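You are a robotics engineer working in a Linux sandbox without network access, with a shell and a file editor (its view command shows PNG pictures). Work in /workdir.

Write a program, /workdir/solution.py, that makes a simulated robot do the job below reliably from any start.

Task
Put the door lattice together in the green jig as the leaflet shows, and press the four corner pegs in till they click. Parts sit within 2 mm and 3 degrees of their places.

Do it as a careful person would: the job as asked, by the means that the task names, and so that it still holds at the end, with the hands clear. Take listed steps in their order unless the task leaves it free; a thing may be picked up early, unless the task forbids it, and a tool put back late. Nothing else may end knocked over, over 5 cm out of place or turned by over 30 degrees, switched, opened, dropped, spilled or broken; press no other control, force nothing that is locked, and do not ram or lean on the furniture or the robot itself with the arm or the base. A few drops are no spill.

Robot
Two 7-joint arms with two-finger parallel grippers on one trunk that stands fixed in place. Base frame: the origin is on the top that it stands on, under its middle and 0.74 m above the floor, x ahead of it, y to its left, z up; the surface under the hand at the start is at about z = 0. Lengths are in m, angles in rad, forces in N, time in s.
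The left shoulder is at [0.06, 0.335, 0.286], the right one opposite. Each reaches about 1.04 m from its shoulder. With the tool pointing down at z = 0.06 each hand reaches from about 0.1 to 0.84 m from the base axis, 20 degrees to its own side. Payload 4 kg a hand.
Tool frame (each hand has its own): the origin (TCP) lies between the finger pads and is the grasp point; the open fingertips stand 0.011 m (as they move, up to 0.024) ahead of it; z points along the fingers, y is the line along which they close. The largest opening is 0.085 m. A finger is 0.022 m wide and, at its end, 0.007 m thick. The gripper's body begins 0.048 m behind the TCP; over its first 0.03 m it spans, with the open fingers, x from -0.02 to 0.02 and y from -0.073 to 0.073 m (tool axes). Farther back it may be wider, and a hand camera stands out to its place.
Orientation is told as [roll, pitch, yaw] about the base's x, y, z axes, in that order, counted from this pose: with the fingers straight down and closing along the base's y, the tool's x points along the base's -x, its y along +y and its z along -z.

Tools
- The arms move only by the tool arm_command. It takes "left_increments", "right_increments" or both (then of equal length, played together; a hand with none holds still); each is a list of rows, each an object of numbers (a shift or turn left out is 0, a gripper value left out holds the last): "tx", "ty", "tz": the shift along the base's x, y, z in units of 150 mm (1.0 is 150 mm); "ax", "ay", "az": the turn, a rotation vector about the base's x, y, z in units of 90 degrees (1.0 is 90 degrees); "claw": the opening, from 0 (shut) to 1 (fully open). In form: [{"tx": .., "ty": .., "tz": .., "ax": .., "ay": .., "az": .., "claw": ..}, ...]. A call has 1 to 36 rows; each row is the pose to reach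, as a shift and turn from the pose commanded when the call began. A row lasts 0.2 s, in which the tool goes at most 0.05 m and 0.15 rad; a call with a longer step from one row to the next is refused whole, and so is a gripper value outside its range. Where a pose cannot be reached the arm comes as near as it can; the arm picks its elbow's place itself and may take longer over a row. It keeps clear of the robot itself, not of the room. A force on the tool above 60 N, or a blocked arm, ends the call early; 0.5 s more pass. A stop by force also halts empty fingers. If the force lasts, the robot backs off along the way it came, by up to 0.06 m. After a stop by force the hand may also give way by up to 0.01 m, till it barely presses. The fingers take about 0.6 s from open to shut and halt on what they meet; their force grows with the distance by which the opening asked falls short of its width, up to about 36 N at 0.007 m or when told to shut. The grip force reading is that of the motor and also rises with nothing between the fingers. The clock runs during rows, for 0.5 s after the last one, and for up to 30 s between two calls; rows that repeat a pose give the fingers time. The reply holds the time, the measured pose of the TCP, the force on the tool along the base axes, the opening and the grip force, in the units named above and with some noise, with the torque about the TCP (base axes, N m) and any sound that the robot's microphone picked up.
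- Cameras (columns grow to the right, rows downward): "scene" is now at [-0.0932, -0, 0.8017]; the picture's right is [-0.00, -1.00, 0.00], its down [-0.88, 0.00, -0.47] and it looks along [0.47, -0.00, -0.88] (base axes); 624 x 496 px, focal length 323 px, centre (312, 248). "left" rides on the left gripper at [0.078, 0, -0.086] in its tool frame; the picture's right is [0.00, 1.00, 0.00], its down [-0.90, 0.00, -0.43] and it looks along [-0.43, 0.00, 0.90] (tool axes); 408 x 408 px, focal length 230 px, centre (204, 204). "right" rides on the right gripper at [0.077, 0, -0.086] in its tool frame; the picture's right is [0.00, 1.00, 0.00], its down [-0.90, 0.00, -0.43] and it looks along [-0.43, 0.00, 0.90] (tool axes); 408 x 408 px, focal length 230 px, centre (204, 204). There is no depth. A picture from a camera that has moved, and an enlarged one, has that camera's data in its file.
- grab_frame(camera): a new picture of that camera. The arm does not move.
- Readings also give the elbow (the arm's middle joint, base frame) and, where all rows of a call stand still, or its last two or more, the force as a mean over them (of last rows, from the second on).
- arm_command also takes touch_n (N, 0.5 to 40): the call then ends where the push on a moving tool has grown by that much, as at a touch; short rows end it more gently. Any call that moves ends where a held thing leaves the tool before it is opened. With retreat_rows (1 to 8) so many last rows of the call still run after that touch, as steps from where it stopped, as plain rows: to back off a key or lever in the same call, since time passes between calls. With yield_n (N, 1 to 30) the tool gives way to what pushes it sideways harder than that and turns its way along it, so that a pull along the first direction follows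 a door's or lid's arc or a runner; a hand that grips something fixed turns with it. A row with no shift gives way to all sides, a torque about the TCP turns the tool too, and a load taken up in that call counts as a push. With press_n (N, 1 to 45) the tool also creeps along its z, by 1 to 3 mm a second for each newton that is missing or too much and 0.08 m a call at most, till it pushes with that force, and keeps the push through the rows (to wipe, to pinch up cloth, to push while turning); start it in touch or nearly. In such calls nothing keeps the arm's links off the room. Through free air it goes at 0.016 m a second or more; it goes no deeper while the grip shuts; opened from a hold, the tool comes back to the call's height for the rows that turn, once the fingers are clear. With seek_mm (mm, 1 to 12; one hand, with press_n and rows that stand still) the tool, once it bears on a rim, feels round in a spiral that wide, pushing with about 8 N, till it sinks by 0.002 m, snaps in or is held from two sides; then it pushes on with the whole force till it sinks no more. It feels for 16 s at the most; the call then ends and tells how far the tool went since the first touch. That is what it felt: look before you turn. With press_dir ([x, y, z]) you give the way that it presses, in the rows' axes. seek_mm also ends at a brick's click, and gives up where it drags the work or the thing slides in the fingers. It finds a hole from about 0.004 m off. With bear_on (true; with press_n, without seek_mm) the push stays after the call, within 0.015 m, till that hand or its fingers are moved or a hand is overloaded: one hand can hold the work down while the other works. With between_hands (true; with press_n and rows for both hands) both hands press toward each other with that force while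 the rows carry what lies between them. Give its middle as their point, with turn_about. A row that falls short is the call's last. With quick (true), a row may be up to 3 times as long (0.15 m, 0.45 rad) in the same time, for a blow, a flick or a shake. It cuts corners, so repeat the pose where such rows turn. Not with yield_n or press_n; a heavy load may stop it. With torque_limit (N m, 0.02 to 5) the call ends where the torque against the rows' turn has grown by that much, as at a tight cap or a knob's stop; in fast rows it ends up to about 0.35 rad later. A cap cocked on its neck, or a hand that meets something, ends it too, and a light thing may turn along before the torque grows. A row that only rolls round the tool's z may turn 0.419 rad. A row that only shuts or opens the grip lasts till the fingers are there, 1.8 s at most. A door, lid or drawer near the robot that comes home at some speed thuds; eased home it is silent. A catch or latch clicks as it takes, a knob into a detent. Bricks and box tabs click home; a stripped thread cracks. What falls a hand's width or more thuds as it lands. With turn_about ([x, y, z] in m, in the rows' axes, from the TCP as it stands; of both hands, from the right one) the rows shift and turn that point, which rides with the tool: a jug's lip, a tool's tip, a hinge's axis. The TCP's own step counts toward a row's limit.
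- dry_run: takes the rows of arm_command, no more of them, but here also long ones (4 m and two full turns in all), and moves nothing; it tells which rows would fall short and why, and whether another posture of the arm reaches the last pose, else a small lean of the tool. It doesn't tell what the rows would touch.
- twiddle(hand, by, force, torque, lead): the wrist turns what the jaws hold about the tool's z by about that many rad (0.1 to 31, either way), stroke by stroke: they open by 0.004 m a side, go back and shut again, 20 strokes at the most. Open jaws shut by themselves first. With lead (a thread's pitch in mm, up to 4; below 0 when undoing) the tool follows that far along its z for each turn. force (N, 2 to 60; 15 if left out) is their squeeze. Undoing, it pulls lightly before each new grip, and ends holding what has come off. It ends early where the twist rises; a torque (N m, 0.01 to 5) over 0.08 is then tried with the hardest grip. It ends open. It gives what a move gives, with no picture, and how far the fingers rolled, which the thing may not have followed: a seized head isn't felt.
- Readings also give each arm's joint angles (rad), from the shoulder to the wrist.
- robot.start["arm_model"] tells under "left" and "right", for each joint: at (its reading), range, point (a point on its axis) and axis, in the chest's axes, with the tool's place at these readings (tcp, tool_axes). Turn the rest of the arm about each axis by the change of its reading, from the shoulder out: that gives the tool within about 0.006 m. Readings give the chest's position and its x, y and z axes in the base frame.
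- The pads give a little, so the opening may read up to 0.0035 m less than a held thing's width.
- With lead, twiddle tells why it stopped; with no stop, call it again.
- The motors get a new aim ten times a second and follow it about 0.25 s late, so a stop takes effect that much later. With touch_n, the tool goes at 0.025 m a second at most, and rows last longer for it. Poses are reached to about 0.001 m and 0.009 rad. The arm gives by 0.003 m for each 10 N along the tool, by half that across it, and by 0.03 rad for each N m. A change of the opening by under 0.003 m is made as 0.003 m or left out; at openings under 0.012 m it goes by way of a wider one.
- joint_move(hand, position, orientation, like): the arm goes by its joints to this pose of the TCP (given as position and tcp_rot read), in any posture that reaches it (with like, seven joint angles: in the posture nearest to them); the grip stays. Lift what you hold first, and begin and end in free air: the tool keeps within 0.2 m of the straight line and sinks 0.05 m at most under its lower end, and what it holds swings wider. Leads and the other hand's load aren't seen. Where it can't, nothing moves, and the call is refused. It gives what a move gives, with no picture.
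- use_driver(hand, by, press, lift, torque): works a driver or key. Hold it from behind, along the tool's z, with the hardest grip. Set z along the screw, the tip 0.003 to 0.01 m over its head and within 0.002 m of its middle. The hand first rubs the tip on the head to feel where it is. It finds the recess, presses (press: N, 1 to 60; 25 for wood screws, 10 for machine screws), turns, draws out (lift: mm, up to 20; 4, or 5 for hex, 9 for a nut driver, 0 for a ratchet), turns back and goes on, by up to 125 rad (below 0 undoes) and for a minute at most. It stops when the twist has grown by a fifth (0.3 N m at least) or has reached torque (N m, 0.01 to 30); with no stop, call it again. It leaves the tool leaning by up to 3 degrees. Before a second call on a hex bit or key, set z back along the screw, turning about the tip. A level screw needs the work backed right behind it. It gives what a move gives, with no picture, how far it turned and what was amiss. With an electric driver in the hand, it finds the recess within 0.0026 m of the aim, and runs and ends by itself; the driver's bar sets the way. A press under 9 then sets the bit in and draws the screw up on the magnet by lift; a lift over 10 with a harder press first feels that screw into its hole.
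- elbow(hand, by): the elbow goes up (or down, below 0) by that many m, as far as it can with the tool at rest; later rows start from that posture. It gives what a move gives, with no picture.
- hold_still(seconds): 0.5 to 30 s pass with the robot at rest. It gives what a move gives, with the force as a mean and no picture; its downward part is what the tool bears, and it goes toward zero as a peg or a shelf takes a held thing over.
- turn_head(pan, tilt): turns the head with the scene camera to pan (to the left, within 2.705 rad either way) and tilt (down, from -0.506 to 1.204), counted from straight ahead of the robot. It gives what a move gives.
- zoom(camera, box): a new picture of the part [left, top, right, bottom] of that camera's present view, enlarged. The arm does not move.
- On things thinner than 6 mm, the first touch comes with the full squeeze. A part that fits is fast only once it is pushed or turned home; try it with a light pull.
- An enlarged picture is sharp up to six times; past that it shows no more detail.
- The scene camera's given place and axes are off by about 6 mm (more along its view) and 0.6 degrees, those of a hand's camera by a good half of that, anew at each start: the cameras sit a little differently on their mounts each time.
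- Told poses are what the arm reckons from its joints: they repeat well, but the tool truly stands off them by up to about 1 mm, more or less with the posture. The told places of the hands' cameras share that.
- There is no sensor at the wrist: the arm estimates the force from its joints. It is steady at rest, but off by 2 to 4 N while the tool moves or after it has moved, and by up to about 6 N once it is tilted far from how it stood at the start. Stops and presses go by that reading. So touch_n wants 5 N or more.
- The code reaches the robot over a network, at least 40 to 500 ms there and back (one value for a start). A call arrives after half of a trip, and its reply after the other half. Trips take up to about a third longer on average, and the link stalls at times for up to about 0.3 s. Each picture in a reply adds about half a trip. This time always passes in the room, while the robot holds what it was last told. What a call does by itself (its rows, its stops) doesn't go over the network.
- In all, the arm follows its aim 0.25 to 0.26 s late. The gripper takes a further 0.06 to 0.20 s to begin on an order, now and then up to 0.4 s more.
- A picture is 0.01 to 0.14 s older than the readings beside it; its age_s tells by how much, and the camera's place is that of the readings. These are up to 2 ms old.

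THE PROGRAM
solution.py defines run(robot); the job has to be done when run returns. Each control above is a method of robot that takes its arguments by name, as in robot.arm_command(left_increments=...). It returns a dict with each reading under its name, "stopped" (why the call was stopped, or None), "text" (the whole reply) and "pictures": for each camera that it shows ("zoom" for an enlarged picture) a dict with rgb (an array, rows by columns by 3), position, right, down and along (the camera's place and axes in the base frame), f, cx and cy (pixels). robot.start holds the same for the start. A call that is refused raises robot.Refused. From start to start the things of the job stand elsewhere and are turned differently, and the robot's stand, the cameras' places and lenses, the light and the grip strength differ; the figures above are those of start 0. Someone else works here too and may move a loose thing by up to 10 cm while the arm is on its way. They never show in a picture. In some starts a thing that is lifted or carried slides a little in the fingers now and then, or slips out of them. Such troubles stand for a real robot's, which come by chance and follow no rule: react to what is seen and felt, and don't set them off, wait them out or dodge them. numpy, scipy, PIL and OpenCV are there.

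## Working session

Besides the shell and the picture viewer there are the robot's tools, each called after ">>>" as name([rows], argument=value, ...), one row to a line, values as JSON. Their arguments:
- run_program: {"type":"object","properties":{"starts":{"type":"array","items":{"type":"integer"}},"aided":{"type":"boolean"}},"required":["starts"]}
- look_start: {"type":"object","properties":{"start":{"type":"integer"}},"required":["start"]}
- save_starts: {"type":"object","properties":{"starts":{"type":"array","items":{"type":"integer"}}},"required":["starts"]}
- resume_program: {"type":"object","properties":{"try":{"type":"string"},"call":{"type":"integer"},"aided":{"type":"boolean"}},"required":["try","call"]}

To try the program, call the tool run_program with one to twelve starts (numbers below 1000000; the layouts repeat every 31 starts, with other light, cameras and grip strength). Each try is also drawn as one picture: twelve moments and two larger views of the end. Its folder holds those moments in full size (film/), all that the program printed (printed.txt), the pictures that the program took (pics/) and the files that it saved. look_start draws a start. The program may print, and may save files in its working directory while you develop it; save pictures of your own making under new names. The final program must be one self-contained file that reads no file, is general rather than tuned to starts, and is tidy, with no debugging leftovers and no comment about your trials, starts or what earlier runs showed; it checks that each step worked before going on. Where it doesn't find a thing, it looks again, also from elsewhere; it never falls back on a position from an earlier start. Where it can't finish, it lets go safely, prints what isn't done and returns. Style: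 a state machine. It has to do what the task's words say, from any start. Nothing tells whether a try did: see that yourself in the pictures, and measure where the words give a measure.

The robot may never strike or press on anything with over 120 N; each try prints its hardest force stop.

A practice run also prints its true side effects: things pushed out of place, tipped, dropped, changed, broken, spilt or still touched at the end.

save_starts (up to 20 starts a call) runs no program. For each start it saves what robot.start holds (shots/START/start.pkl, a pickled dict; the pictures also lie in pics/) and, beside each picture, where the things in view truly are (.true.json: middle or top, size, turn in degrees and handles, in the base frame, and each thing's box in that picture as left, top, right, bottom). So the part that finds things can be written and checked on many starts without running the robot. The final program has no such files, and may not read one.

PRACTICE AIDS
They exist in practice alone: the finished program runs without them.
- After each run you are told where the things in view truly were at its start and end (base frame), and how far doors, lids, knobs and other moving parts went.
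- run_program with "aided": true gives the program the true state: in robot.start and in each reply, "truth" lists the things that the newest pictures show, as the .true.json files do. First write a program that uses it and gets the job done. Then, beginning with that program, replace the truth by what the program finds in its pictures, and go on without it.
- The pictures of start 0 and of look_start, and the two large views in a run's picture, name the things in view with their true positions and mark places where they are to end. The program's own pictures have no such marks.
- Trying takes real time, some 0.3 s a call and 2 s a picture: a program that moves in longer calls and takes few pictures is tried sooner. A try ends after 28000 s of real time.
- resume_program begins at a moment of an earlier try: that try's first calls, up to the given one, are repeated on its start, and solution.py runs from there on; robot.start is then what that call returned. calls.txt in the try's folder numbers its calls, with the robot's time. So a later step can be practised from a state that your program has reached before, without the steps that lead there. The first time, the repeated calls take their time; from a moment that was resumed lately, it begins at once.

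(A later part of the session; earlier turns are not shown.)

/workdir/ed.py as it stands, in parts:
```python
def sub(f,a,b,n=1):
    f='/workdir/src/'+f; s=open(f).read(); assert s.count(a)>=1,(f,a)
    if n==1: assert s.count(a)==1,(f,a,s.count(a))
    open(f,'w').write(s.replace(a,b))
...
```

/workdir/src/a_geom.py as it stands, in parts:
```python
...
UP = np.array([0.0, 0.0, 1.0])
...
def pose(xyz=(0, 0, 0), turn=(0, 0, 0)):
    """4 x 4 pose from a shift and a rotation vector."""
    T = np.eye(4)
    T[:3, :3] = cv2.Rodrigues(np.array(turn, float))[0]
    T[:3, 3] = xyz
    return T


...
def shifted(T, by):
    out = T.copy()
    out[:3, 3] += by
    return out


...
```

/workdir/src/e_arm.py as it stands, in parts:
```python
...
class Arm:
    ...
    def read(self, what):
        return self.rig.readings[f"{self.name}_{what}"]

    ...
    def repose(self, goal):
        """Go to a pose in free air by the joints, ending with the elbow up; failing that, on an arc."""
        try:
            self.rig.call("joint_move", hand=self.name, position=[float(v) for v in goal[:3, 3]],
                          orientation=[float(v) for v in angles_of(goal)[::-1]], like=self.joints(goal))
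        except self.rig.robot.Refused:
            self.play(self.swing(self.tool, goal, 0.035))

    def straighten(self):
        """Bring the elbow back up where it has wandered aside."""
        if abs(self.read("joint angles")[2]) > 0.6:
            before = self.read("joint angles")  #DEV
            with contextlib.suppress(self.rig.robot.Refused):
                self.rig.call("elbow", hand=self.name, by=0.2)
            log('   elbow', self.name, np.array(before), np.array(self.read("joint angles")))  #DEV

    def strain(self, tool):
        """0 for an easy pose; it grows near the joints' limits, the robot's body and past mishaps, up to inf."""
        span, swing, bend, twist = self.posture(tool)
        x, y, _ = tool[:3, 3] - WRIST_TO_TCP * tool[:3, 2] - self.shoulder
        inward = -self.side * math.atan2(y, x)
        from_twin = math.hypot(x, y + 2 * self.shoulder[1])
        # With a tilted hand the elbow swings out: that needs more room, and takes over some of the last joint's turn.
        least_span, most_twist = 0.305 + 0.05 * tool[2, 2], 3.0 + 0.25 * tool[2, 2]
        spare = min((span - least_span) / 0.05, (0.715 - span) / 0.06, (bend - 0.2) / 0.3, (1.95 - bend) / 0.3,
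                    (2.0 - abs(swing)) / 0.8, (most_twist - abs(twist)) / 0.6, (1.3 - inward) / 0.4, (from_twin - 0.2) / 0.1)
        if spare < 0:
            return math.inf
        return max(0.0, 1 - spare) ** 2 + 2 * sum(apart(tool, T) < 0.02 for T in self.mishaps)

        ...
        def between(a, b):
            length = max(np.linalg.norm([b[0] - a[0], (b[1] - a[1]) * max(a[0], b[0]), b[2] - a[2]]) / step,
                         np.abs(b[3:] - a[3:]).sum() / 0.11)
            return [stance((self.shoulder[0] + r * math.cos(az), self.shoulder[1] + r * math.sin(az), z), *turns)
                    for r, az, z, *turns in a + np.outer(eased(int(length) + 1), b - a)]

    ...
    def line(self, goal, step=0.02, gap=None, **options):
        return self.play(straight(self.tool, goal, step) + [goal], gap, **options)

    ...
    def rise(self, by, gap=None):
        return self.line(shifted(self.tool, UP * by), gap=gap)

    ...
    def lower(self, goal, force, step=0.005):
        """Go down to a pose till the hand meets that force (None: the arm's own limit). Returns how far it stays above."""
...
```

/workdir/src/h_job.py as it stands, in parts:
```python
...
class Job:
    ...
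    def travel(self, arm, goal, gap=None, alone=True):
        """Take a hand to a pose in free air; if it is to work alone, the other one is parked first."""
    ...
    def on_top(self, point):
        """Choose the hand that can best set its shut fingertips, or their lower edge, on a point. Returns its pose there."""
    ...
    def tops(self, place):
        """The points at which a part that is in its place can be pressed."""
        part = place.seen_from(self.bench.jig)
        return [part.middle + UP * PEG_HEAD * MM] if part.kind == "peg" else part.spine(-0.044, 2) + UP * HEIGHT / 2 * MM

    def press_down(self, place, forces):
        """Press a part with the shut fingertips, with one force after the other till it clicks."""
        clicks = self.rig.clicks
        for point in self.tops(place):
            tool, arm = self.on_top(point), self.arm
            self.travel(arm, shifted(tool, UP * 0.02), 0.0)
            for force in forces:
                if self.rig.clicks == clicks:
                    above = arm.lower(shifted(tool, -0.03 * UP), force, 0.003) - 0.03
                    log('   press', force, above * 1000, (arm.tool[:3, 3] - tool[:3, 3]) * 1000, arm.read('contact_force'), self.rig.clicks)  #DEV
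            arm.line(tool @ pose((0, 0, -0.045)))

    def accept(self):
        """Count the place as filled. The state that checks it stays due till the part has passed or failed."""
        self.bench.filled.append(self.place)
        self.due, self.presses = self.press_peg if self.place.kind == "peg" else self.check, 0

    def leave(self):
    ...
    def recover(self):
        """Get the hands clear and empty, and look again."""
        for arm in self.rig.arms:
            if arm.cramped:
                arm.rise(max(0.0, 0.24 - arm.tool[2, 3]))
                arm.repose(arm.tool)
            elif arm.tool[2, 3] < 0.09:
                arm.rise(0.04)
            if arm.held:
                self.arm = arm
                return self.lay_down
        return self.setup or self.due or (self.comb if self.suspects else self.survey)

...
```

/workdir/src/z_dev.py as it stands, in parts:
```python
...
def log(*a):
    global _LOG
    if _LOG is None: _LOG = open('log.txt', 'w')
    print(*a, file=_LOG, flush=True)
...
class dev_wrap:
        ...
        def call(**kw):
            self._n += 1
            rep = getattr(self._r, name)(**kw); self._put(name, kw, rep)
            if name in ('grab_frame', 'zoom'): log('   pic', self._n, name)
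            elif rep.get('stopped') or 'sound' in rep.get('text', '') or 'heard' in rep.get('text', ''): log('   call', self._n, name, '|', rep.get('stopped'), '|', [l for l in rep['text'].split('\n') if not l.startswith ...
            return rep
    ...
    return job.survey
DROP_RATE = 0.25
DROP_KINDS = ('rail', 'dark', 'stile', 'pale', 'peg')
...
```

```bash
cd /workdir && grep -h "elbow " runs/01[4-7]*/log.txt | cut -c1-150 | head -60; grep -n "leaflet\|post\|trunk" src/b_shapes.py
```

```text
   elbow left [ 0.27  0.62 -1.04  1.95  0.83  1.07  0.89] [ 0.85  0.39 -0.17  1.97  0.34  0.81  1.38]
   elbow right [-0.15 -0.05 -0.7   2.26  0.07  0.77 -0.55] [-0.15 -0.05 -0.7   2.26  0.07  0.77 -0.55]
   elbow right [ 0.6   0.85 -0.65  1.26  0.39  1.32 -0.71] [ 0.82  0.76 -0.18  1.28  0.05  1.27 -0.47]
   elbow left [ 0.49  0.46 -0.79  2.03  0.64  0.92  0.95] [ 0.78  0.37 -0.38  2.04  0.43  0.82  1.17]
   elbow right [-0.57  0.68 -1.38  1.87  0.53  1.18  1.38] [-0.2   0.35 -0.65  1.87  0.06  1.05  1.9 ]
   elbow left [ 0.36  0.94 -0.63  0.95  0.33  1.38  1.55] [ 0.46  0.89 -0.35  0.95  0.1   1.35  1.67]
   elbow left [ 0.27  0.61 -1.02  1.96  0.81  1.05  0.91] [ 0.6   0.43 -0.5   1.96  0.5   0.86  1.22]
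   elbow left [ 0.71  0.38 -0.62  2.09  0.52  0.86  0.95] [ 0.89  0.33 -0.38  2.1   0.41  0.81  1.07]
   elbow right [-0.25  0.12 -0.61  2.24  0.22  0.65 -0.5 ] [-0.25  0.12 -0.61  2.24  0.22  0.65 -0.5 ]
   elbow right [-0.29  0.07 -0.62  2.16  0.13  0.76 -0.39] [-0.29  0.07 -0.62  2.16  0.13  0.76 -0.4 ]
   elbow left [ 0.45  0.49 -0.87  2.02  0.69  0.96  0.9 ] [ 0.63  0.41 -0.59  2.03  0.54  0.87  1.05]
   elbow right [-0.07  0.6  -0.63  1.61  0.24  0.95  0.84] [ 0.17  0.53 -0.25  1.62 -0.04  0.93  1.07]
   elbow left [ 0.7   0.98 -0.73  0.8   0.45  1.62  2.2 ] [ 0.7   0.97 -0.72  0.8   0.44  1.62  2.21]
   elbow left [ 0.25  0.44 -1.    2.16  0.71  0.9   0.9 ] [ 0.98  0.25 -0.05  2.19  0.29  0.72  1.37]
   elbow left [ 0.31  0.32  0.68  1.91 -0.17  1.15  0.36] [ 0.09  0.29  0.39  1.9  -0.08  1.14  0.26]
   elbow right [ 0.24  0.34 -0.66  1.89  0.1   1.11 -0.8 ] [ 0.41  0.3  -0.42  1.9   0.01  1.11 -0.7 ]
   elbow right [ 0.19 -0.29  1.41  2.23 -0.17  1.04  1.81] [-0.15 -0.07  1.26  2.23 -0.37  1.13  2.12]
   elbow right [-0.04  0.51  0.92  1.86 -0.32  1.13  0.82] [-0.23  0.43  0.61  1.85 -0.17  1.09  0.65]
   elbow left [ 0.6   0.28 -0.65  2.22  0.48  0.79  1.02] [ 0.95  0.23 -0.22  2.23  0.33  0.74  1.19]
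   elbow left [-0.12  0.36  0.61  1.84 -0.13  1.16  0.6 ] [-0.33  0.34  0.32  1.83 -0.03  1.15  0.49]
   elbow right [ 1.21  0.32  0.63  1.89 -0.05  1.09 -2.13] [ 0.95  0.29  0.3   1.88  0.06  1.09 -2.26]
   elbow right [-0.56 -0.18 -0.64  2.19 -0.12  0.94 -0.01] [-0.56 -0.19 -0.64  2.19 -0.12  0.94 -0.01]
   elbow right [ 0.09  0.74 -0.9   1.43  0.5   1.4  -0.5 ] [ 0.37  0.59 -0.34  1.45  0.16  1.31 -0.21]
   elbow right [-0.15  0.25 -0.81  2.12  0.07  0.75  0.89] [ 0.11  0.2  -0.48  2.12 -0.08  0.75  1.04]
   elbow right [-1.7   0.02 -0.66  2.24 -0.21  0.89  1.7 ] [-1.7   0.03 -0.66  2.24 -0.21  0.89  1.69]
   elbow left [ 0.27  0.62 -1.03  1.96  0.83  1.06  0.89] [ 0.6   0.44 -0.51  1.97  0.52  0.87  1.19]
   elbow left [ 0.38  0.53 -0.96  2.02  0.73  0.98  0.87] [ 0.68  0.39 -0.5   2.03  0.48  0.84  1.13]
   elbow left [ 0.58  0.77 -0.62  1.18  0.26  1.26  1.23] [ 0.72  0.71 -0.32  1.19  0.04  1.24  1.38]
   elbow left [ 0.49  0.98 -0.86  1.12  0.54  1.25  1.13] [ 0.75  0.83 -0.22  1.14 -0.02  1.17  1.47]
   elbow left [ 1.33  0.26  1.08  2.28 -0.54  0.66 -2.13] [ 1.17  0.21  0.86  2.28 -0.44  0.62 -2.26]
   elbow left [ 0.28  0.61 -1.02  1.95  0.81  1.05  0.91] [ 0.61  0.43 -0.49  1.97  0.5   0.86  1.22]
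   elbow right [ 0.23 -0.63  1.28  2.22  0.21  1.32  1.9 ] [-0.44 -0.04  1.16  2.22 -0.17  1.33  2.71]
   elbow right [-0.48  0.28  1.2   2.04 -0.62  1.35  2.48] [-0.59  0.23  1.03  2.04 -0.58  1.3   2.41]
   elbow right [ 1.19  0.57  1.07  1.98 -0.67  1.13 -0.28] [ 0.7   0.4   0.34  1.97 -0.33  0.94 -0.67]
   elbow left [ 0.41  0.51 -0.92  2.03  0.72  0.97  0.87] [ 0.81  0.37 -0.35  2.04  0.41  0.82  1.18]
   elbow left [-0.52 -0.02  0.63  2.24 -0.2   0.86  1.33] [-0.52 -0.01  0.63  2.24 -0.2   0.86  1.33]
   elbow right [ 0.54  0.74 -0.93  1.67  0.82  1.18  0.88] [ 0.95  0.55 -0.22  1.69  0.36  0.96  1.26]
   elbow left [ 0.44  0.51 -1.02  2.08  0.74  0.99  0.72] [ 0.75  0.36 -0.56  2.09  0.49  0.84  0.98]
   elbow right [ 0.33  0.58  0.68  1.63 -0.2   1.06 -1.48] [-0.06  0.52  0.07  1.61  0.16  1.05 -1.81]
   elbow right [-2.19  0.39 -1.36  2.06 -0.04  1.13  1.89] [-1.75  0.16 -0.69  2.06 -0.29  1.2   2.24]
   elbow right [-0.26  0.22 -0.88  2.2   0.39  0.94  0.7 ] [ 0.18  0.14 -0.37  2.21  0.26  0.9   0.86]
   elbow left [ 0.55  0.43 -0.7   2.03  0.59  0.89  1.01] [ 0.67  0.39 -0.52  2.04  0.5   0.85  1.1 ]
   elbow left [ 0.57  0.92 -0.82  0.99  0.46  1.51  1.92] [ 0.8   0.8  -0.21  1.    0.01  1.45  2.19]
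   elbow left [ 1.4  -0.15  1.03  2.27  0.06  0.79 -2.68] [ 1.4  -0.14  1.03  2.27  0.06  0.79 -2.68]
   elbow left [ 0.8   0.72  0.78  1.27 -0.62  1.47 -0.74] [ 0.47  0.64  0.13  1.26 -0.24  1.34 -1.02]
   elbow left [ 0.32  0.58 -0.95  1.95  0.78  1.02  0.93] [ 0.92  0.39 -0.08  1.97  0.3   0.8   1.41]
   elbow left [ 0.67  0.29  0.62  1.93 -0.19  1.15  0.09] [ 0.67  0.29  0.62  1.93 -0.18  1.15  0.09]
   elbow left [ 0.58  0.36  0.69  2.1  -0.38  0.95 -0.19] [ 0.41  0.33  0.45  2.09 -0.29  0.93 -0.3 ]
   elbow left [ 0.47  0.47 -0.81  2.02  0.65  0.93  0.94] [ 0.76  0.38 -0.41  2.03  0.44  0.83  1.16]
   elbow right [ 0.65  0.34  0.74  2.   -0.08  0.93 -1.83] [ 0.48  0.31  0.51  2.    0.01  0.93 -1.94]
   elbow left [ 0.2  -0.06 -0.99  2.22  0.07  0.8   2.52] [ 0.2  -0.05 -0.99  2.22  0.07  0.8   2.52]
   elbow left [ 0.24  0.44 -1.01  2.16  0.71  0.91  0.9 ] [ 0.92  0.26 -0.12  2.18  0.31  0.73  1.35]
   elbow left [ 0.26  0.31  0.62  1.9  -0.15  1.16  0.33] [ 0.26  0.31  0.62  1.9  -0.15  1.16  0.33]
   elbow left [-0.46  0.52  0.69  1.62 -0.21  1.23  0.89] [-0.52  0.5   0.6   1.62 -0.17  1.23  0.84]
   elbow right [ 0.56  0.71 -0.65  1.53  0.27  1.01 -1.74] [ 0.7   0.65 -0.39  1.54  0.07  0.99 -1.57]
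   elbow right [ 0.2   0.35 -0.7   1.89  0.12  1.1  -0.82] [ 0.38  0.3  -0.46  1.9   0.03  1.1  -0.71]
   elbow right [ 0.29  0.04 -0.84  2.04 -0.06  0.91  0.48] [ 0.29  0.04 -0.84  2.04 -0.06  0.91  0.48]
   elbow right [ 0.07 -0.04 -0.66  2.1   0.1   0.95 -0.79] [ 0.07 -0.04 -0.66  2.1   0.1   0.95 -0.79]
   elbow left [-1.17 -0.06 -0.7   2.28 -0.16  0.76  0.57] [-1.17 -0.05 -0.7   2.28 -0.16  0.76  0.57]
   elbow left [ 0.35  0.39 -1.    2.22  0.66  0.88  0.81] [ 0.63  0.28 -0.62  2.23  0.48  0.78  1.02]
62:    "leaflet": Body([Solid([[(x + lean, y, z) for x, y in ((-4, -215), (200 - lean, -215), (200 - lean, 215), (-4, 215))]
64:    "post": Body([turned([(0, 50), (330, 50)])]),
66:    "trunk": Body([box((-50, 50), (-50, 50), (0, 20)), box((-35, 35), (-26, 26), (20, 320))]),
135:    """The leaflet's steps: each part's kind and pose in the jig, whose x runs along the rails."""
```

```bash
cd /workdir && sed -n 1,169p src/b_shapes.py
```

```text
# ---------------------------------------------------------------- the things of the job

WIDE, THIN, HEIGHT = 19.8, 11.8, 18.0
PLATE_TOP = 12.0
WIDE_NOTCH, THIN_NOTCH = 20.7, 12.7
PEG_RADIUS, PEG_HEAD, PEG_SHAFT = 7.0, 11.0, 16.0


def notched_bar(length, width, above, below, holes, colour):
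    """A bar along x about its middle; above and below list its half-lap notches as (place, width)."""
    solids = []
    for notches, z, chamfer in ((above, (0, HEIGHT / 2), dict(top=1)), (below, (-HEIGHT / 2, 0), dict(bottom=1))):
        ends = [-length / 2, *(at + side * size / 2 for at, size in sorted(notches) for side in (-1, 1)), length / 2]
        solids += [box(x, (-width / 2, width / 2), z, **chamfer) for x in zip(ends[::2], ends[1::2])]
    return Body(solids, holes, colour)


def cradles():
    solids, z = [], (PLATE_TOP, PLATE_TOP + 8)
    for end in (-1, 1):
        for y, half in ((-88, 10.4), (0, 6.4), (88, 10.4)):
            solids.append(box((end * 140.6, end * 152.3), (y - half - 8, y + half + 8), z, top=2.2))
            solids += [box((end * 130.6, end * 140.6), (y + s * half, y + s * (half + 8)), z, top=2.2) for s in (-1, 1)]
    return Body(solids, colour="pale")


def tip_reach(gap):
    """How far the fingertips stand ahead of the TCP at an opening."""
    return math.sqrt(0.05715 ** 2 - (gap / 2 - 0.005) ** 2) - 0.0325


def gripper_boxes(gap):
    """Spans in mm, in the tool frame, that enclose the fingers, their links and the palm."""
    half, tip = gap / 2 / MM, tip_reach(gap) / MM
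    spans = [((-22, 22), (-45, 45), (-80, -48)), ((-38, 38), (-45, 45), (-84, -80)), ((-53, 53), (-53, 53), (-150, -84))]
    for s in (-1, 1):
        spans += [((-11, 11), (s * half, s * (half + 7.5)), (tip - 38, tip)),
                  ((-8, 8), (s * half, s * (half + 13)), (tip - 38, tip - 11)),
                  ((-15, 15), (s * half, s * (half + 28)), (tip - 50, tip - 30)),
                  ((-20, 20), (s * max(half - 20, min(half, 8)), s * max(half + 31, 62)), (-80, tip - 48))]
    return spans


WRIST_BOXES = [((55, 100), (-48, 48), (-115, -70)), ((-48, 48), (-48, 48), (-350, -150))]
LONG_NOTCHES = [(s * x, size) for s in (-1, 1) for x, size in ((24, THIN_NOTCH), (72, THIN_NOTCH), (118, WIDE_NOTCH))]
SHORT_ABOVE = [(-44, THIN_NOTCH), (44, THIN_NOTCH)]
SHORT_BELOW = [(-88, WIDE_NOTCH), (0, THIN_NOTCH), (88, WIDE_NOTCH)]

# A peg's origin is under its head, and its z runs from the tip to the head.
SHAPES = {
    "rail": notched_bar(280, WIDE, LONG_NOTCHES, [], [(x, 0, 0, 3.3) for x in (-118, 118)], "red"),
    "dark": notched_bar(280, THIN, LONG_NOTCHES, [], [], "dark"),
    "stile": notched_bar(220, WIDE, SHORT_ABOVE, SHORT_BELOW, [(x, 0, HEIGHT / 2, 3.3) for x in (-88, 88)], "red"),
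    "pale": notched_bar(220, THIN, SHORT_ABOVE, SHORT_BELOW, [], "pale"),
    "peg": Body([turned([(0, 7.1), (PEG_HEAD - 1.5, 7.1), (PEG_HEAD, 5.6)]),
                 turned([(-PEG_SHAFT, 1.7), (3 - PEG_SHAFT, 3.05), (0, 3.05)])], colour="pale"),
    "block": Body([box((-76, 76), (-22, 22), (-11, 11))], [(x, 0, 11, 3.8) for x in (-57, -19, 19, 57)], "brown"),
    "plate": Body([box((-158, 158), (-122, 122), (0, PLATE_TOP), top=0.6)], colour="green"),
    "cradles": cradles(),
    "leaflet": Body([Solid([[(x + lean, y, z) for x, y in ((-4, -215), (200 - lean, -215), (200 - lean, 215), (-4, 215))]
                            for z, lean in ((0, 0), (255, 165))])]),
    "post": Body([turned([(0, 50), (330, 50)])]),
    "hand": Body([box(*spans) for spans in gripper_boxes(0.02) + WRIST_BOXES]),
    "trunk": Body([box((-50, 50), (-50, 50), (0, 20)), box((-35, 35), (-26, 26), (20, 320))]),
}
BARS = ("rail", "dark", "stile", "pale")
NAMES = dict(rail="long frame rail", dark="long lattice bar", stile="short frame stile", pale="short lattice bar", peg="corner peg")


@dataclass(eq=False)
class Thing:
    """Something with a shape and a pose."""
    kind: str
    pose: np.ndarray
    quality: float = 1.0

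    @property
    def body(self):
        return SHAPES[self.kind]

    @property
    def middle(self):
        return self.pose[:3, 3]

    @property
    def corners(self):
        return carry(self.pose, self.body.corners)

    @property
    def upward(self):
        """Of the thing's own axes and their opposites, the one that points up most."""
        axis = self.pose[:3, np.argmax(np.abs(self.pose[2, :3]))]
        return axis * np.sign(axis[2])

    @property
    def aloft(self):
        """Whether the thing is held up by something other than the table."""
        return self.corners[:, 2].max() - np.ptp(self.corners @ self.upward) > 3 * MM

    @property
    def on_end(self):
        return self.kind == "peg" and abs(self.pose[2, 2]) > 0.7

    def held_by(self, tool):
        """The thing in a tool's frame. A peg on end, being round, is taken to face the tool."""
        held = self.seen_from(inverse(tool))
        if self.on_end:
            held.pose = held.pose @ flat(0, 0, 0, math.atan2(-held.pose[1, 0], held.pose[1, 1]))
        return held

    def spine(self, beyond=0.0, count=15):
        """Points along the thing's long axis, from end to end and a little beyond."""
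        axis = np.eye(3)[np.argmax(self.body.high - self.body.low)]
        return carry(self.pose, np.outer(np.linspace(self.body.low @ axis - beyond, self.body.high @ axis + beyond, count), axis))

    def seen_from(self, frame):
        """The thing whose pose is given in a frame, in the axes in which that frame is given."""
        return Thing(self.kind, frame @ self.pose, self.quality)


def clearance(points, things, most=0.02):
    """The least distance from the points to the things, up to most."""
    least = most
    for thing in things:
        local = carry(inverse(thing.pose), points)
        near = np.maximum(thing.body.low - local, local - thing.body.high).max(axis=1) < least
        if near.any():
            least = min(least, thing.body.distance(local[near]).min())
    return least


def lattice_places():
    """The leaflet's steps: each part's kind and pose in the jig, whose x runs along the rails."""
    level = (PLATE_TOP + HEIGHT / 2) * MM

    def along(y, roll=0.0):
        return pose((0, y * MM, level), (roll, 0, 0))

    def across(x):
        return flat(x * MM, 0, level, math.pi / 2)

    return [[Thing("rail", along(y)) for y in (-88, 88)],
            [Thing("dark", along(0))],
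            [Thing("stile", across(x)) for x in (118, -118)],
            [Thing("pale", across(x)) for x in (72, 24, -24, -72)],
            [Thing("dark", along(y, math.pi)) for y in (-44, 44)],
            [Thing("peg", flat(x * MM, y * MM, (PLATE_TOP + HEIGHT) * MM)) for x in (118, -118) for y in (-88, 88)]]


@lru_cache(maxsize=None)
def gripper_body(gap_mm):
    """The gripper as it hides things from its camera, with a margin."""
    return Body([box(*[(min(span) - 1.5, max(span) + 1.5) for span in spans]) for spans in gripper_boxes(gap_mm * MM)])


@lru_cache(maxsize=None)
def gripper_points(gap_mm):
    """Points on the gripper, its camera and the wrist, closest together at the fingertips."""
    points = []
    for spans in gripper_boxes(gap_mm * MM) + WRIST_BOXES:
        step = 4 if max(spans[2]) > -10 else 20
        axes = [np.linspace(*span, int(abs(span[1] - span[0]) / step) + 2) for span in spans]
        grid = np.stack(np.meshgrid(*axes, indexing="ij"), axis=-1)
        outer = np.ones(grid.shape[:3], bool)
        outer[1:-1, 1:-1, 1:-1] = False
        points.append(grid[outer])
    return np.vstack(points) * MM
```

```bash
cd /workdir && grep -n -B8 -A8 "press 14 1.66" runs/017_start63/log.txt | cut -c1-220; ls runs/017_start63 | head -30
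```

```text
666-   deeper 10.76546735371784 [ 0.74 -0.45 -2.77] [1.3, 1.0, 6.3]
667-STATE press_peg t 817 tries 1
668-   travel right [ 437.75 -118.2   111.42] [-38.5   0.    0. ] 13 miss 0.7 None
669-   pic 431 zoom
670-   jig [-0.09  0.97 -0.29  0.24  0.3  -2.68] [0.25 0.17 0.44 1.96 1.95 1.51] 0.95 122
671-   measure peg [-118.  -88.   30.] [ 0.12  0.24  6.75 -0.2  -0.15  6.75] [ 0.18  0.22  0.67 21.81 18.15  0.  ] 0.98 62
672-   travel right [ 437.35 -117.46   86.14] [-38.5   0.    0. ] 2 miss 1.1 None
673-   call 433 arm_command | stopped in row 10 (right hand): the force on the tool changed by as much as was asked; the commanded pose now lies on the row's line, as far along as the tool got | ["right joints allow a tu
674:   press 14 1.6639719992952995 [-0.35 -0.04  1.66] [2.4, -0.6, -0.7] 3
675-   pic 435 zoom
676-   jig [ 0.29 -0.43 -0.21  0.26  0.29 -0.55] [0.23 0.15 0.4  1.94 1.94 1.45] 0.92 130
677-   measure peg [-118.  -88.   30.] [ 0.12  0.33  1.13  0.04 -0.03  1.13] [ 0.18  0.23  0.7  21.88 18.2   0.  ] 1.00 60
678-STATE choose t 826 tries 0
679-   saved 435
680-   errand right pegS(255,-396,7 q0.71) lay_down None cost 2.63 open 26 [-141.35  -22.5     0.  ] [ 5.08 -0.   20.25]
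681-STATE approach t 826 tries 0
682-   travel right [ 303.79 -348.87  205.4 ] [-141.35  -10.      0.  ] 19 miss 0.8 None
calls.txt
film
film.png
log.txt
pics
printed.txt
replies.pkl
solution.py
state100.pkl
state121.pkl
state125.pkl
state146.pkl
state148.pkl
state150.pkl
state168.pkl
state170.pkl
state172.pkl
state189.pkl
state210.pkl
state212.pkl
state232.pkl
state237.pkl
state240.pkl
state257.pkl
state27.pkl
state281.pkl
state285.pkl
state29.pkl
state305.pkl
state308.pkl
```

```bash
cd /workdir && sed -n 430,438p runs/017_start63/calls.txt | cut -c1-200; cat > solution.py <<'E'
def run(robot):
    print(robot.start['text'])
    for force in (25, 40):
        r = robot.arm_command(right_increments=[{"tz": -0.003 * k / 0.15} for k in range(1, 11)], touch_n=force)
        print(force, r['text'])
    r = robot.arm_command(right_increments=[{"tz": 0.02 * k / 0.15} for k in range(1, 4)])
    r = robot.grab_frame(camera="right")
    print([t for t in r.get('truth', []) if 'peg' in str(t)])
E
```

```text
430 820.3 s arm_command
431 820.4 s zoom
432 821.6 s arm_command
433 824.1 s arm_command
434 825.5 s arm_command
435 825.6 s zoom
436 833.7 s arm_command
437 833.8 s grab_frame
438 840.2 s arm_command
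```

>>> resume_program(try="017_start63", call=433, aided=true)

```text
start 63: the program ran to its end; ended at 830 s after 4 calls; force stops 0; side effects: none; picture: runs/018_start63/film.png
truly, at the start (base frame, m): 
truly, at the end (base frame, m): long frame rail middle [0.438, 0.0, 0.021], turned -90.0 degrees; long frame rail middle [0.262, 0.0, 0.021], turned 90.0 degrees; long lattice bar middle [0.35, 0.0, 0.021], turned -90.0 degrees; long lattice bar middle [0.394, 0.001, 0.021], turned -90.0 degrees; long lattice bar middle [0.306, 0.001, 0.021], turned -90.0 degrees; short frame stile middle [0.35, -0.118, 0.021], turned 180.0 degrees; short frame stile middle [0.35, 0.119, 0.021], turned 0.0 degrees; short lattice bar middle [0.35, -0.023, 0.021], turned 0.0 degrees; short lattice bar middle [0.35, -0.071, 0.021], turned 0.0 degrees; short lattice bar middle [0.35, 0.073, 0.021], turned 0.0 degrees; short lattice bar middle [0.35, 0.025, 0.021], turned 0.0 degrees; corner peg middle [0.438, 0.119, 0.028], turned -59.0 degrees; corner peg middle [0.438, -0.118, 0.028], turned -40.0 degrees; corner peg middle [0.262, 0.119, 0.027], turned -39.0 degrees; corner peg middle [0.257, -0.395, 0.007], turned 38.0 degrees; peg block middle [0.49, -0.28, 0.011], turned -90.0 degrees
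ce: 0.1
left_joint angles: [-1.396, 0.099, 0.061, 1.911, -0.005, 1.129, 1.457]
left_elbow: [0.0619, 0.373, 0.7041]
right_position: [0.4369, -0.1173, 0.0647]
right_tcp_rot: [0.002, -0.009, -0.672]
right_contact_force: [1.5, 0.0, 0.0]
right_wrist_torque: [-0.07, 0.3, -0.05]
right_finger_gap: 0.0
right_grasp_force: 23.5
right_joint angles: [0.253, 0.665, -0.386, 1.874, 0.394, 0.672, 1.593]
right_elbow: [0.3107, -0.271, 0.6179]
right joints allow a turn about the tool's z of: [6.109, -2.094]
chest position: [0.0001, 0.0002, 0.2859]
chest axes: [[1.0, 0.0, 0.0], [0.0, 1.0, 0.0], [0.0, 0.0, 1.0]]
head pan, tilt: [-0.002, 1.087]
stopped in row 7 (right hand): the force on the tool changed by as much as was asked; the commanded pose now lies on the row's line, as far along as the tool got
40 t: 828.3
left_position: [0.0998, 0.6549, 0.2607]
left_tcp_rot: [-0.002, -0.002, -3.14]
left_contact_force: [0.6, 0.1, -1.2]
left_wrist_torque: [-0.07, 0.11, -0.14]
left_finger_gap: 0.0851
left_grasp_force: 0.1
left_joint angles: [-1.396, 0.099, 0.061, 1.911, -0.005, 1.129, 1.457]
left_elbow: [0.0619, 0.373, 0.7041]
right_position: [0.4373, -0.1169, 0.0646]
right_tcp_rot: [0.003, -0.009, -0.671]
right_contact_force: [3.3, 0.4, 2.4]
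right_wrist_torque: [-0.1, 0.39, -0.06]
right_finger_gap: 0.0
right_grasp_force: 23.4
right_joint angles: [0.251, 0.667, -0.389, 1.874, 0.398, 0.672, 1.592]
right_elbow: [0.312, -0.271, 0.6179]
right joints allow a turn about the tool's z of: [6.109, -2.094]
chest position: [0.0001, 0.0002, 0.2859]
chest axes: [[1.0, 0.0, 0.0], [0.0, 1.0, 0.0], [0.0, 0.0, 1.0]]
head pan, tilt: [-0.002, 1.087]
stopped in row 8 (right hand): the force on the tool changed by as much as was asked; the commanded pose now lies on the row's line, as far along as the tool got
[{'name': 'corner peg', 'centre': [0.438, 0.119, 0.028], 'size': [0.014, 0.014, 0.027], 'yaw': -59.0, 'tilt': 0, 'foot_top_z': [0.014, 0.041]}, {'name': 'corner peg', 'centre': [0.438, -0.118, 0.028], 'size': [0.014, 0.014, 0.027], 'yaw': -40.0, 'tilt': 0, 'foot_top_z': [0.014, 0.041]}, {'name': 'corner peg', 'centre': [0.262, 0.119, 0.027], 'size': [0.014, 0.014, 0.027], 'yaw': -39.0, 'tilt': 0, 'foot_top_z': [0.014, 0.041]}, {'name': 'corner peg', 'centre': [0.257, -0.395, 0.007], 'size': [0.014, 0.014, 0.027], 'yaw': 38.0, 'tilt': 90, 'foot_top_z': [0.0, 0.014]}, {'name': 'peg block', 'centre': [0.49, -0.28, 0.011], 'size': [0.152, 0.044, 0.021], 'yaw': -90.0, 'tilt': 0, 'foot_top_z': [0.0, 0.021]}]
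```

```bash
cd /workdir && cat ed.py && cat > e1.py <<'E'
from ed import sub
sub('src/h_job.py', '''        """Press a part with the shut fingertips, with one force after the other till it clicks."""''',
 '''        """Press a part with the shut fingertips, with one force after the other; after a click, once more to seat it."""''')
sub('src/h_job.py', '''            arm.line(tool @ pose((0, 0, -0.045)))

    def accept''', '''            if self.rig.clicks > clicks:
                above = arm.lower(shifted(tool, -0.03 * UP), 28, 0.003) - 0.03  #DEV
                log('   seated', above * 1000)  #DEV
                if 0:  #DEV
                    pass  #DEV
            arm.line(tool @ pose((0, 0, -0.045)))

    def accept''')
E
grep -n "above = " src/*.py | cut -c1-170
```

```text
def sub(f,a,b,n=1):
    f='/workdir/src/'+f; s=open(f).read(); assert s.count(a)>=1,(f,a)
    if n==1: assert s.count(a)==1,(f,a,s.count(a))
    open(f,'w').write(s.replace(a,b))
def between(f,a,b,new):
    f='/workdir/src/'+f; s=open(f).read(); i=s.index(a); j=s.index(b,i) if b else len(s); open(f,'w').write(s[:i]+new+s[j:])
src/e_arm.py:250:        above = self.tool[2, 3] - goal[2, 3]
src/h_job.py:151:                    above = arm.lower(shifted(tool, -0.03 * UP), force, 0.003) - 0.03
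src/h_job.py:371:            above = arm.lower(tool, 10)
src/h_job.py:422:        above = arm.lower(shifted(goal @ inverse(arm.held.pose), -4 * MM * UP), 7)
src/h_job.py:458:            above = arm.lower(self.tool_goal(-3 * MM), 12) - 3 * MM
```

```bash
cd /workdir && cat > e1.py <<'E'
from ed import sub, between
between('h_job.py', '    def press_down(', '    def accept(', '''    def press_down(self, place, forces):
        """Press a part with the shut fingertips, with one force after the other; after a click, once more to seat it."""
        clicks = self.rig.clicks
        for point in self.tops(place):
            tool, arm = self.on_top(point), self.arm
            through = shifted(tool, -0.03 * UP)
            self.travel(arm, shifted(tool, UP * 0.02), 0.0)
            for force in forces:
                if self.rig.clicks == clicks:
                    arm.lower(through, force, 0.003)
                    log('   press', force, (arm.tool[:3, 3] - tool[:3, 3]) * 1000, arm.read('contact_force'), self.rig.clicks)  #DEV
            if self.rig.clicks > clicks:
                arm.lower(through, 28, 0.003)
                log('   seated', (arm.tool[:3, 3] - tool[:3, 3]) * 1000, arm.read('contact_force'), self.rig.clicks)  #DEV
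            arm.line(tool @ pose((0, 0, -0.045)))

''')
between('e_arm.py', '    def straighten(', '    def strain(', '''    def unwind(self):
        """Rise above the leaflet, and there take up the posture with the elbow up afresh."""
        self.rise(max(0.0, 0.32 - self.tool[2, 3]))
        self.repose(self.tool)

    def straighten(self):
        """Bring the elbow back up where it has wandered aside, and the shoulder back where it has turned over."""
        tool = self.tool
        if abs(self.read("joint angles")[2]) > 0.6:
            before = self.read("joint angles")  #DEV
            with contextlib.suppress(self.rig.robot.Refused):
                self.rig.call("elbow", hand=self.name, by=0.2)
            log('   elbow', self.name, np.array(before), np.array(self.read("joint angles")))  #DEV
        if abs(self.read("joint angles")[2]) > 1.8:
            self.unwind()
            self.line(tool)
            log('   unwound', self.name, np.array(self.read("joint angles")))  #DEV

''')
sub('h_job.py', '''                arm.rise(max(0.0, 0.24 - arm.tool[2, 3]))
                arm.repose(arm.tool)
''', '''                arm.unwind()
''')
sub('z_dev.py', 'DROP_RATE = 0.25', 'DROP_RATE = 0.0')
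E
python3 e1.py && python3 build.py && cat src/a_geom.py src/c_vision.py
```

```text
2281 lines
import contextlib
import copy
import itertools
import math
from dataclasses import dataclass, field
from functools import cached_property, lru_cache

import cv2
import numpy as np
from scipy import ndimage
from scipy.spatial.transform import Rotation

MM = 0.001
DEG = math.pi / 180
UP = np.array([0.0, 0.0, 1.0])


# ---------------------------------------------------------------- poses

def pose(xyz=(0, 0, 0), turn=(0, 0, 0)):
    """4 x 4 pose from a shift and a rotation vector."""
    T = np.eye(4)
    T[:3, :3] = cv2.Rodrigues(np.array(turn, float))[0]
    T[:3, 3] = xyz
    return T


def flat(x, y, z=0.0, yaw=0.0):
    return pose((x, y, z), (0, 0, yaw))


def inverse(T):
    out = np.eye(4)
    out[:3, :3] = T[:3, :3].T
    out[:3, 3] = -T[:3, :3].T @ T[:3, 3]
    return out


def carry(T, points):
    return np.asarray(points, float) @ T[:3, :3].T + T[:3, 3]


def shifted(T, by):
    out = T.copy()
    out[:3, 3] += by
    return out


def turn_of(T):
    return Rotation.from_matrix(T[:3, :3]).as_rotvec()


def heading(T):
    return math.atan2(T[1, 0], T[0, 0])


def wrap(angle, period=2 * math.pi):
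    return (angle + period / 2) % period - period / 2


def unit(v):
    return v / np.maximum(np.linalg.norm(v, axis=-1, keepdims=True), 1e-12)


# ---------------------------------------------------------------- solids

class Solid:
    """A convex solid, lofted through rings of corners that rise along z."""

    def __init__(self, rings):
        rings = np.array(rings, float)
        after = np.roll(rings, -1, axis=1)
        sides = unit(np.cross(after[:-1] - rings[:-1], rings[1:] - rings[:-1]))
        cap = np.tile(UP, (1, rings.shape[1], 1))
        self.corners = rings.reshape(-1, 3)
        self.normals = np.vstack([sides.reshape(-1, 3), -UP, UP])
        self.offsets = (self.corners @ self.normals.T).max(axis=0)
        round_it = np.stack([rings, after, np.vstack([-cap, sides]), np.vstack([sides, cap])], axis=2)
        up_it = np.stack([rings[:-1], rings[1:], sides, np.roll(sides, 1, axis=1)], axis=2)
        # An edge is its two ends and the normals of its two faces.
        self.edges = np.vstack([round_it.reshape(-1, 4, 3), up_it.reshape(-1, 4, 3)])


def box(x, y, z, top=0.0, bottom=0.0):
    """A box over these spans; top and bottom are the chamfers of those faces."""
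    (x0, x1), (y0, y1), (z0, z1) = sorted(x), sorted(y), sorted(z)
    levels = sorted({(z0, bottom), (z0 + bottom, 0), (z1 - top, 0), (z1, top)})
    return Solid([[(x0 + c, y0 + c, h), (x1 - c, y0 + c, h), (x1 - c, y1 - c, h), (x0 + c, y1 - c, h)]
                  for h, c in levels])


def circle(x, y, z, radius, count=16):
    a = np.arange(count) * 2 * math.pi / count
    return np.stack([x + radius * np.cos(a), y + radius * np.sin(a), np.full(count, z)], axis=1)


def turned(profile):
    """A round solid from (height, radius) pairs."""
    return Solid([circle(0, 0, z, r) for z, r in profile])


class Body:
    """A union of convex solids given in mm, with round holes (x, y, z, radius) in faces that look up."""

    def __init__(self, solids, holes=(), colour=None):
        self.colour = colour
        most = max(len(s.offsets) for s in solids)
        self.normals = np.array([np.resize(s.normals, (most, 3)) for s in solids])
        self.offsets = np.array([np.resize(s.offsets, most) for s in solids]) * MM
        self.edges = np.vstack([s.edges for s in solids]) * np.array([MM, MM, 1, 1])[:, None]
        self.corners = np.vstack([s.corners for s in solids]) * MM
        self.low, self.high = self.corners.min(axis=0), self.corners.max(axis=0)
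        rims = [circle(*hole, count=12) * MM for hole in holes]
        self.rims = np.array([(a, b, (a + b) / 2 - rim.mean(axis=0))
                              for rim in rims for a, b in zip(rim, np.roll(rim, -1, axis=0))]).reshape(-1, 3, 3)

    def strike(self, eye, points):
        """Where the rays from eye to the points first meet the body (1 is at the point, inf is never)."""
        rays = points - eye
        rays = np.where(rays == 0, 1e-12, rays)
        a, b = (self.low - eye) / rays, (self.high - eye) / rays
        near = np.minimum(a, b).max(axis=1) <= np.maximum(a, b).min(axis=1)
        out = np.full(len(points), np.inf)
        if near.any():
            slope = (rays[near] @ self.normals.reshape(-1, 3).T).reshape(-1, *self.offsets.shape)
            slope[slope == 0] = 1e-12
            t = (self.offsets - self.normals @ eye) / slope
            enter = np.where(slope < 0, t, -np.inf).max(axis=2)
            leave = np.where(slope > 0, t, np.inf).min(axis=2)
            out[near] = np.where((enter <= leave) & (leave > 0), enter, np.inf).min(axis=1)
        return out

    def distance(self, points):
        """A lower bound of the points' distance from the body, below 0 inside it."""
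        side = (points @ self.normals.reshape(-1, 3).T).reshape(-1, *self.offsets.shape) - self.offsets
        return side.max(axis=2).min(axis=1)

    def contour(self, eye):
        """The edges at which a solid turns away from the eye: ends, outward directions, and which are rims."""
        a, b, n1, n2 = self.edges.transpose(1, 0, 2)
        keep = (((eye - a) * n1).sum(axis=1) > 0) != (((eye - a) * n2).sum(axis=1) > 0)
        rims = self.rims[unit(eye - self.rims[:, 0])[:, 2] > 0.5]
        return (np.vstack([a[keep], rims[:, 0]]), np.vstack([b[keep], rims[:, 1]]),
                np.vstack([(n1 + n2)[keep], -rims[:, 2]]), np.arange(keep.sum() + len(rims)) >= keep.sum())


# ---------------------------------------------------------------- pictures

def ramp(value, zero, one):
    return np.clip((value - zero) / (one - zero), 0, 1)


def tones(rgb, table_colour):
    """Redness, yellowness and brightness of colours, as logarithms counted from the table's colour."""
    r, g, b = np.moveaxis(np.log(np.maximum(rgb, 0) + 4) - np.log(table_colour + 4), -1, 0)
    yellow = (r + g) / 2 - b
    return r - g - 0.38 * yellow, yellow, (r + g + b) / 3


def likeness(colour, red, yellow):
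    """From 0 to 1: how well a hue suits a material."""
    if colour == "green":
        return ramp(red, -0.07, -0.14)
    if colour == "pale":
        return ramp(yellow, 0.02, 0.08) * ramp(red, 0.09, 0.04) * ramp(red, -0.12, -0.06)
    if colour == "brown":
        return ramp(yellow, 0.06, 0.14) * ramp(red, 0.13, 0.09)
    return ramp(red, 0.05, 0.11) * ramp(yellow, -0.17, -0.1)


@dataclass
class Camera:
    """What has been learnt about one camera."""
    correction: np.ndarray = field(default_factory=lambda: np.eye(4))
    table_colour: np.ndarray = field(default_factory=lambda: np.array([80.0, 74.0, 62.0]))


class View:
    """One picture. blockers are the robot's own (body, pose) pairs that may hide things in it."""

    def __init__(self, picture, camera, blockers=()):
        self.camera, self.blockers = camera, list(blockers)
        self.f, self.centre = picture["f"], np.array([picture["cx"], picture["cy"]])
        self.rgb = cv2.GaussianBlur(picture["rgb"].astype(np.float32), (0, 0), 0.7)
        self.size = np.array(self.rgb.shape[1::-1])
        self.told = pose(picture["position"])
        u, _, v = np.linalg.svd(np.stack([picture["right"], picture["down"], picture["along"]], axis=1))
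        self.told[:3, :3] = u @ v

    @property
    def eye(self):
        return self.told @ self.camera.correction

    def pixels(self, in_camera):
        return self.centre + self.f * in_camera[..., :2] / np.maximum(in_camera[..., 2:], 1e-3)

    def project(self, points):
        return self.pixels(carry(inverse(self.eye), points))

    def shows(self, uv, margin=3):
        return ((uv > margin) & (uv < self.size - margin)).all(axis=-1)

    def on_level(self, uv, z):
        """Where the rays through these pixels meet a height."""
        eye = self.eye
        rays = np.concatenate([(uv - self.centre) / self.f, np.ones_like(uv[..., :1])], axis=-1) @ eye[:3, :3].T
        return eye[:3, 3] + rays * (z - eye[2, 3]) / np.minimum(rays[..., 2:], -1e-3)

    def sample(self, image, uv):
        uv = (uv - 0.5).astype(np.float32)
        return cv2.remap(image, uv[..., 0], uv[..., 1], cv2.INTER_LINEAR, borderMode=cv2.BORDER_REPLICATE)

    def hidden(self, points, things=()):
        """Which points lie behind the robot or behind one of the things."""
        out, eye = np.zeros(len(points), bool), self.eye[:3, 3]
        limit = 1 - 1.5 * MM / np.linalg.norm(points - eye, axis=1)
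        for body, at in self.blockers + [(thing.body, thing.pose) for thing in things]:
            into = inverse(at)
            out |= body.strike(carry(into, eye), carry(into, points)) < limit
        return out

    def grid(self, step):
        return np.stack(np.meshgrid(*(np.arange(step / 2, n, step) for n in self.size)), axis=-1)

    @cached_property
    def tones(self):
        """Redness, yellowness, and brightness against the table round about."""
        red, yellow, light = tones(cv2.GaussianBlur(self.rgb, (0, 0), 0.8), self.camera.table_colour)
        table = ((np.abs(red) < 0.04) & (np.abs(yellow) < 0.05)).astype(np.float32)
        small = tuple(int(n) for n in self.size // 8)
        weight, total = (cv2.GaussianBlur(cv2.resize(a.astype(np.float32), small, interpolation=cv2.INTER_AREA), (0, 0), 6)
                         for a in (table, table * light))
        around = cv2.resize(total / (weight + 0.01), tuple(int(n) for n in self.size))
        return np.dstack([red, yellow, light - around]).astype(np.float32)

    def evidence(self, colour):
        """A picture of how much each pixel looks like a material."""
        red, yellow, light = np.moveaxis(self.tones, -1, 0)
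        out = likeness(colour, red, yellow)
        if colour == "pale":
            out = out * ramp(yellow / 0.12 + light / 0.35, 0.6, 1.2)
        return out.astype(np.float32)


# ---------------------------------------------------------------- fitting shapes to outlines

FIXED = 1e-6
CONTRAST = np.array([[1 / 3, 1 / 3, 1 / 3], [2, -2, 0], [1, 1, -2]], np.float32)


class Outline:
    """Points on a body's visible outline in a view, and how like its edge the picture is across each of them."""

    def __init__(self, view, body, in_camera, others, reach):
        self.view = view
        eye = inverse(in_camera)[:3, 3]
        a, b, outward, rim = body.contour(eye)
        length, distance = np.linalg.norm(b - a, axis=1), np.linalg.norm((a + b) / 2 - eye, axis=1)
        pitch = np.where(length > 0.1, 9.0, 4.0) * distance / view.f
        counts = np.minimum(np.round(length / pitch + 0.15), 80).astype(int)
        edge = np.repeat(np.arange(len(a)), counts)
        share = (np.arange(len(edge)) - np.repeat(np.cumsum(counts) - counts, counts) + 0.5) / counts[edge]
        points = a[edge] + share[:, None] * (b - a)[edge]
        normals = unit(np.cross(a - eye, b - eye))
        normals = (normals * np.sign((normals * outward).sum(axis=1))[:, None])[edge]
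        keep = view.shows(view.pixels(carry(in_camera, points)), 4)
        points, normals, rim = points[keep], normals[keep], rim[edge][keep]

        pixel = np.linalg.norm(points - eye, axis=1)[:, None] / view.f
        close, clear = body.strike(eye, points + 2e-5 * normals), body.strike(eye, points + 2 * pixel * normals)
        keep = np.where(rim, close > 0.995, np.isinf(close) & np.isinf(clear))
        keep &= ~view.hidden(carry(view.eye @ in_camera, points), others)
        self.points, self.rim = points[keep], rim[keep]
        self.uv = view.pixels(carry(in_camera, self.points))
        self.normals = unit((normals[keep] @ in_camera[:3, :3].T)[:, :2])
        self.pixel = pixel[keep, 0]
        if len(self.points):
            self.scan(body.colour, max(2.0, reach / np.median(self.pixel)))

    def scan(self, colour, reach):
        steps = int(2 * min(reach, 60))
        offsets = np.arange(-steps - 5, steps + 6) / 2
        along = self.normals[:, ::-1] * [1, -1]
        line = self.uv[:, None] + offsets[None, :, None] * self.normals[:, None]
        rgb = sum(self.view.sample(self.view.rgb, line + k * along[:, None]) for k in (-1.5, 0, 1.5)) / 3
        slope = np.linalg.norm((rgb[:, 7:-3] - rgb[:, 3:-7]) @ CONTRAST.T, axis=2)
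        red, yellow, light = tones(rgb, self.view.camera.table_colour)
        like = likeness(colour, red, yellow)
        inside, outside = like[:, :-10], like[:, 10:]
        gate = np.where(self.rim[:, None], ramp(light[:, :-10] - light[:, 10:], 0.05, 0.25), 1 - 0.7 * outside)
        self.offsets, self.slope = offsets[5:-5], slope
        self.response = inside * gate * slope / (slope + 0.12 * rgb[:, 5:-5].mean(axis=2) + 2)

    def misfit(self, in_camera):
        """How many pixels each point has moved outward, with the body at another pose."""
        return ((self.view.pixels(carry(in_camera, self.points)) - self.uv) * self.normals).sum(axis=1)

    def edges(self, expected, spread):
        """For each point the offset of the best edge near the expected offset, and its strength."""
        low, mid, high = self.slope[:, :-2], self.slope[:, 1:-1], self.slope[:, 2:]
        peaks = np.where((mid >= low) & (mid > high), self.response[:, 1:-1], 0)
        nearness = np.exp(-0.5 * ((self.offsets[1:-1] - expected[:, None]) / spread[:, None]) ** 2)
        at = np.arange(len(peaks)), (peaks * nearness).argmax(axis=1)
        fine = 0.25 * (low[at] - high[at]) / np.minimum(low[at] - 2 * mid[at] + high[at], -1e-6)
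        return self.offsets[1:-1][at[1]] + np.clip(fine, -0.5, 0.5), peaks[at]


@dataclass
class Sight:
    """A body in a view; place gives its pose in the camera's frame from the unknowns of a fit."""
    view: View
    body: Body
    place: object
    others: list = field(default_factory=list)


@dataclass
class Fit:
    """A fit's unknowns, their uncertainty, the share of outline points that lie on edges, and their number."""
    values: np.ndarray
    doubt: np.ndarray
    support: float
    count: int


def fit(sights, spread, reaches, search=None):
    """Find the unknowns (0 give or take spread) that lay the bodies' outlines on the pictures' edges.

    Each round looks as far for edges as its reach. With search, the unknowns are first tried over that range.
    """
    spread = np.array(spread, float)
    values, nudges = np.zeros(len(spread)), np.diag(spread * 0.01)
    for turn, reach in enumerate(reaches):
        outlines, slopes = [], []
        for sight in sights:
            outline = Outline(sight.view, sight.body, sight.place(values), sight.others, reach)
            if len(outline.points):
                outlines.append(outline)
                slopes.append(np.stack([outline.misfit(sight.place(values + n)) for n in nudges], axis=1) / 0.01)
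        if sum(len(o.points) for o in outlines) < 8:
            return Fit(values, spread, 0.0, 0)
        step, window = np.zeros(len(spread)), reach
        if turn == 0 and search is not None:
            step, window = best_trial(outlines, slopes, np.array(search) / spread, reach / 6), reach / 6
        found = [o.edges(J @ step, np.maximum(window / o.pixel, 1.0)) for o, J in zip(outlines, slopes)]
        offsets, strength = (np.concatenate(a) for a in zip(*found))
        J, pixel = np.vstack(slopes), np.concatenate([o.pixel for o in outlines])
        trust = ramp(strength, 0.1, 0.5)
        for scale in np.geomspace(1, 0.2, 8):
            error = J @ step - offsets
            weight = trust / (1 + (error / np.maximum(scale * window / pixel, 0.6)) ** 2) ** 2
            normal = J.T @ (J * weight[:, None]) + np.eye(len(spread))
            step = np.linalg.solve(normal, J.T @ (weight * offsets) - values / spread)
        values = values + step * spread
    on_edge = (np.abs(J @ step - offsets) < np.maximum(0.7 * MM / pixel, 1.2)) & (strength > 0.12)
    return Fit(values, np.sqrt(np.diag(np.linalg.inv(normal))) * spread, on_edge.mean(), len(on_edge))


def best_trial(outlines, slopes, limits, blur):
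    """The best of many evenly scattered values of the unknowns."""
    roots = np.sqrt([2, 3, 5, 7, 11, 13, 17, 19, 23, 29])[:len(limits)]
    trials = (2 * ((np.arange(2500)[:, None] * roots + 0.5) % 1) - 1) * limits
    score = 0
    for outline, J in zip(outlines, slopes):
        width = 2 * int(blur / np.median(outline.pixel)) + 1
        response = ndimage.gaussian_filter1d(ndimage.maximum_filter1d(outline.response, width, axis=1), width / 2, axis=1)
        response = np.pad(response, ((0, 0), (1, 1)))
        rows = np.arange(0, len(J), 1 + len(J) // 300)
        columns = np.clip(np.round(2 * (trials @ J[rows].T - outline.offsets[0])) + 1, 0, response.shape[1] - 1)
        score = score + response[rows, columns.astype(int)].mean(axis=1) * len(J)
    return trials[np.argmax(score)]


def moved(T, values):
    """A pose shifted by the first three values and turned by the last three, in the base's axes."""
    out = pose(turn=values[3:]) @ T
    out[:3, 3] = T[:3, 3] + values[:3]
    return out


def refine(thing, views, others, spread, reach):
    """The thing at the pose that suits the views best, and the fit.

    spread tells how far it may be shifted and turned, along and about level axes whose x is its heading.
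    """
    axes, spread = flat(0, 0, 0, heading(thing.pose))[:3, :3], np.maximum(spread, FIXED)

    def at(values):
        return moved(thing.pose, (values.reshape(2, 3) @ axes.T).ravel())

    def placer(view):
        into = inverse(view.eye)
        return lambda values: into @ at(values)

    sights = [Sight(view, thing.body, placer(view), others) for view in views]
    result = fit(sights, spread, (reach, 2 * MM, MM), spread * [1, 1, 1, 0, 1, 1])
    return Thing(thing.kind, at(result.values), result.support), result
```

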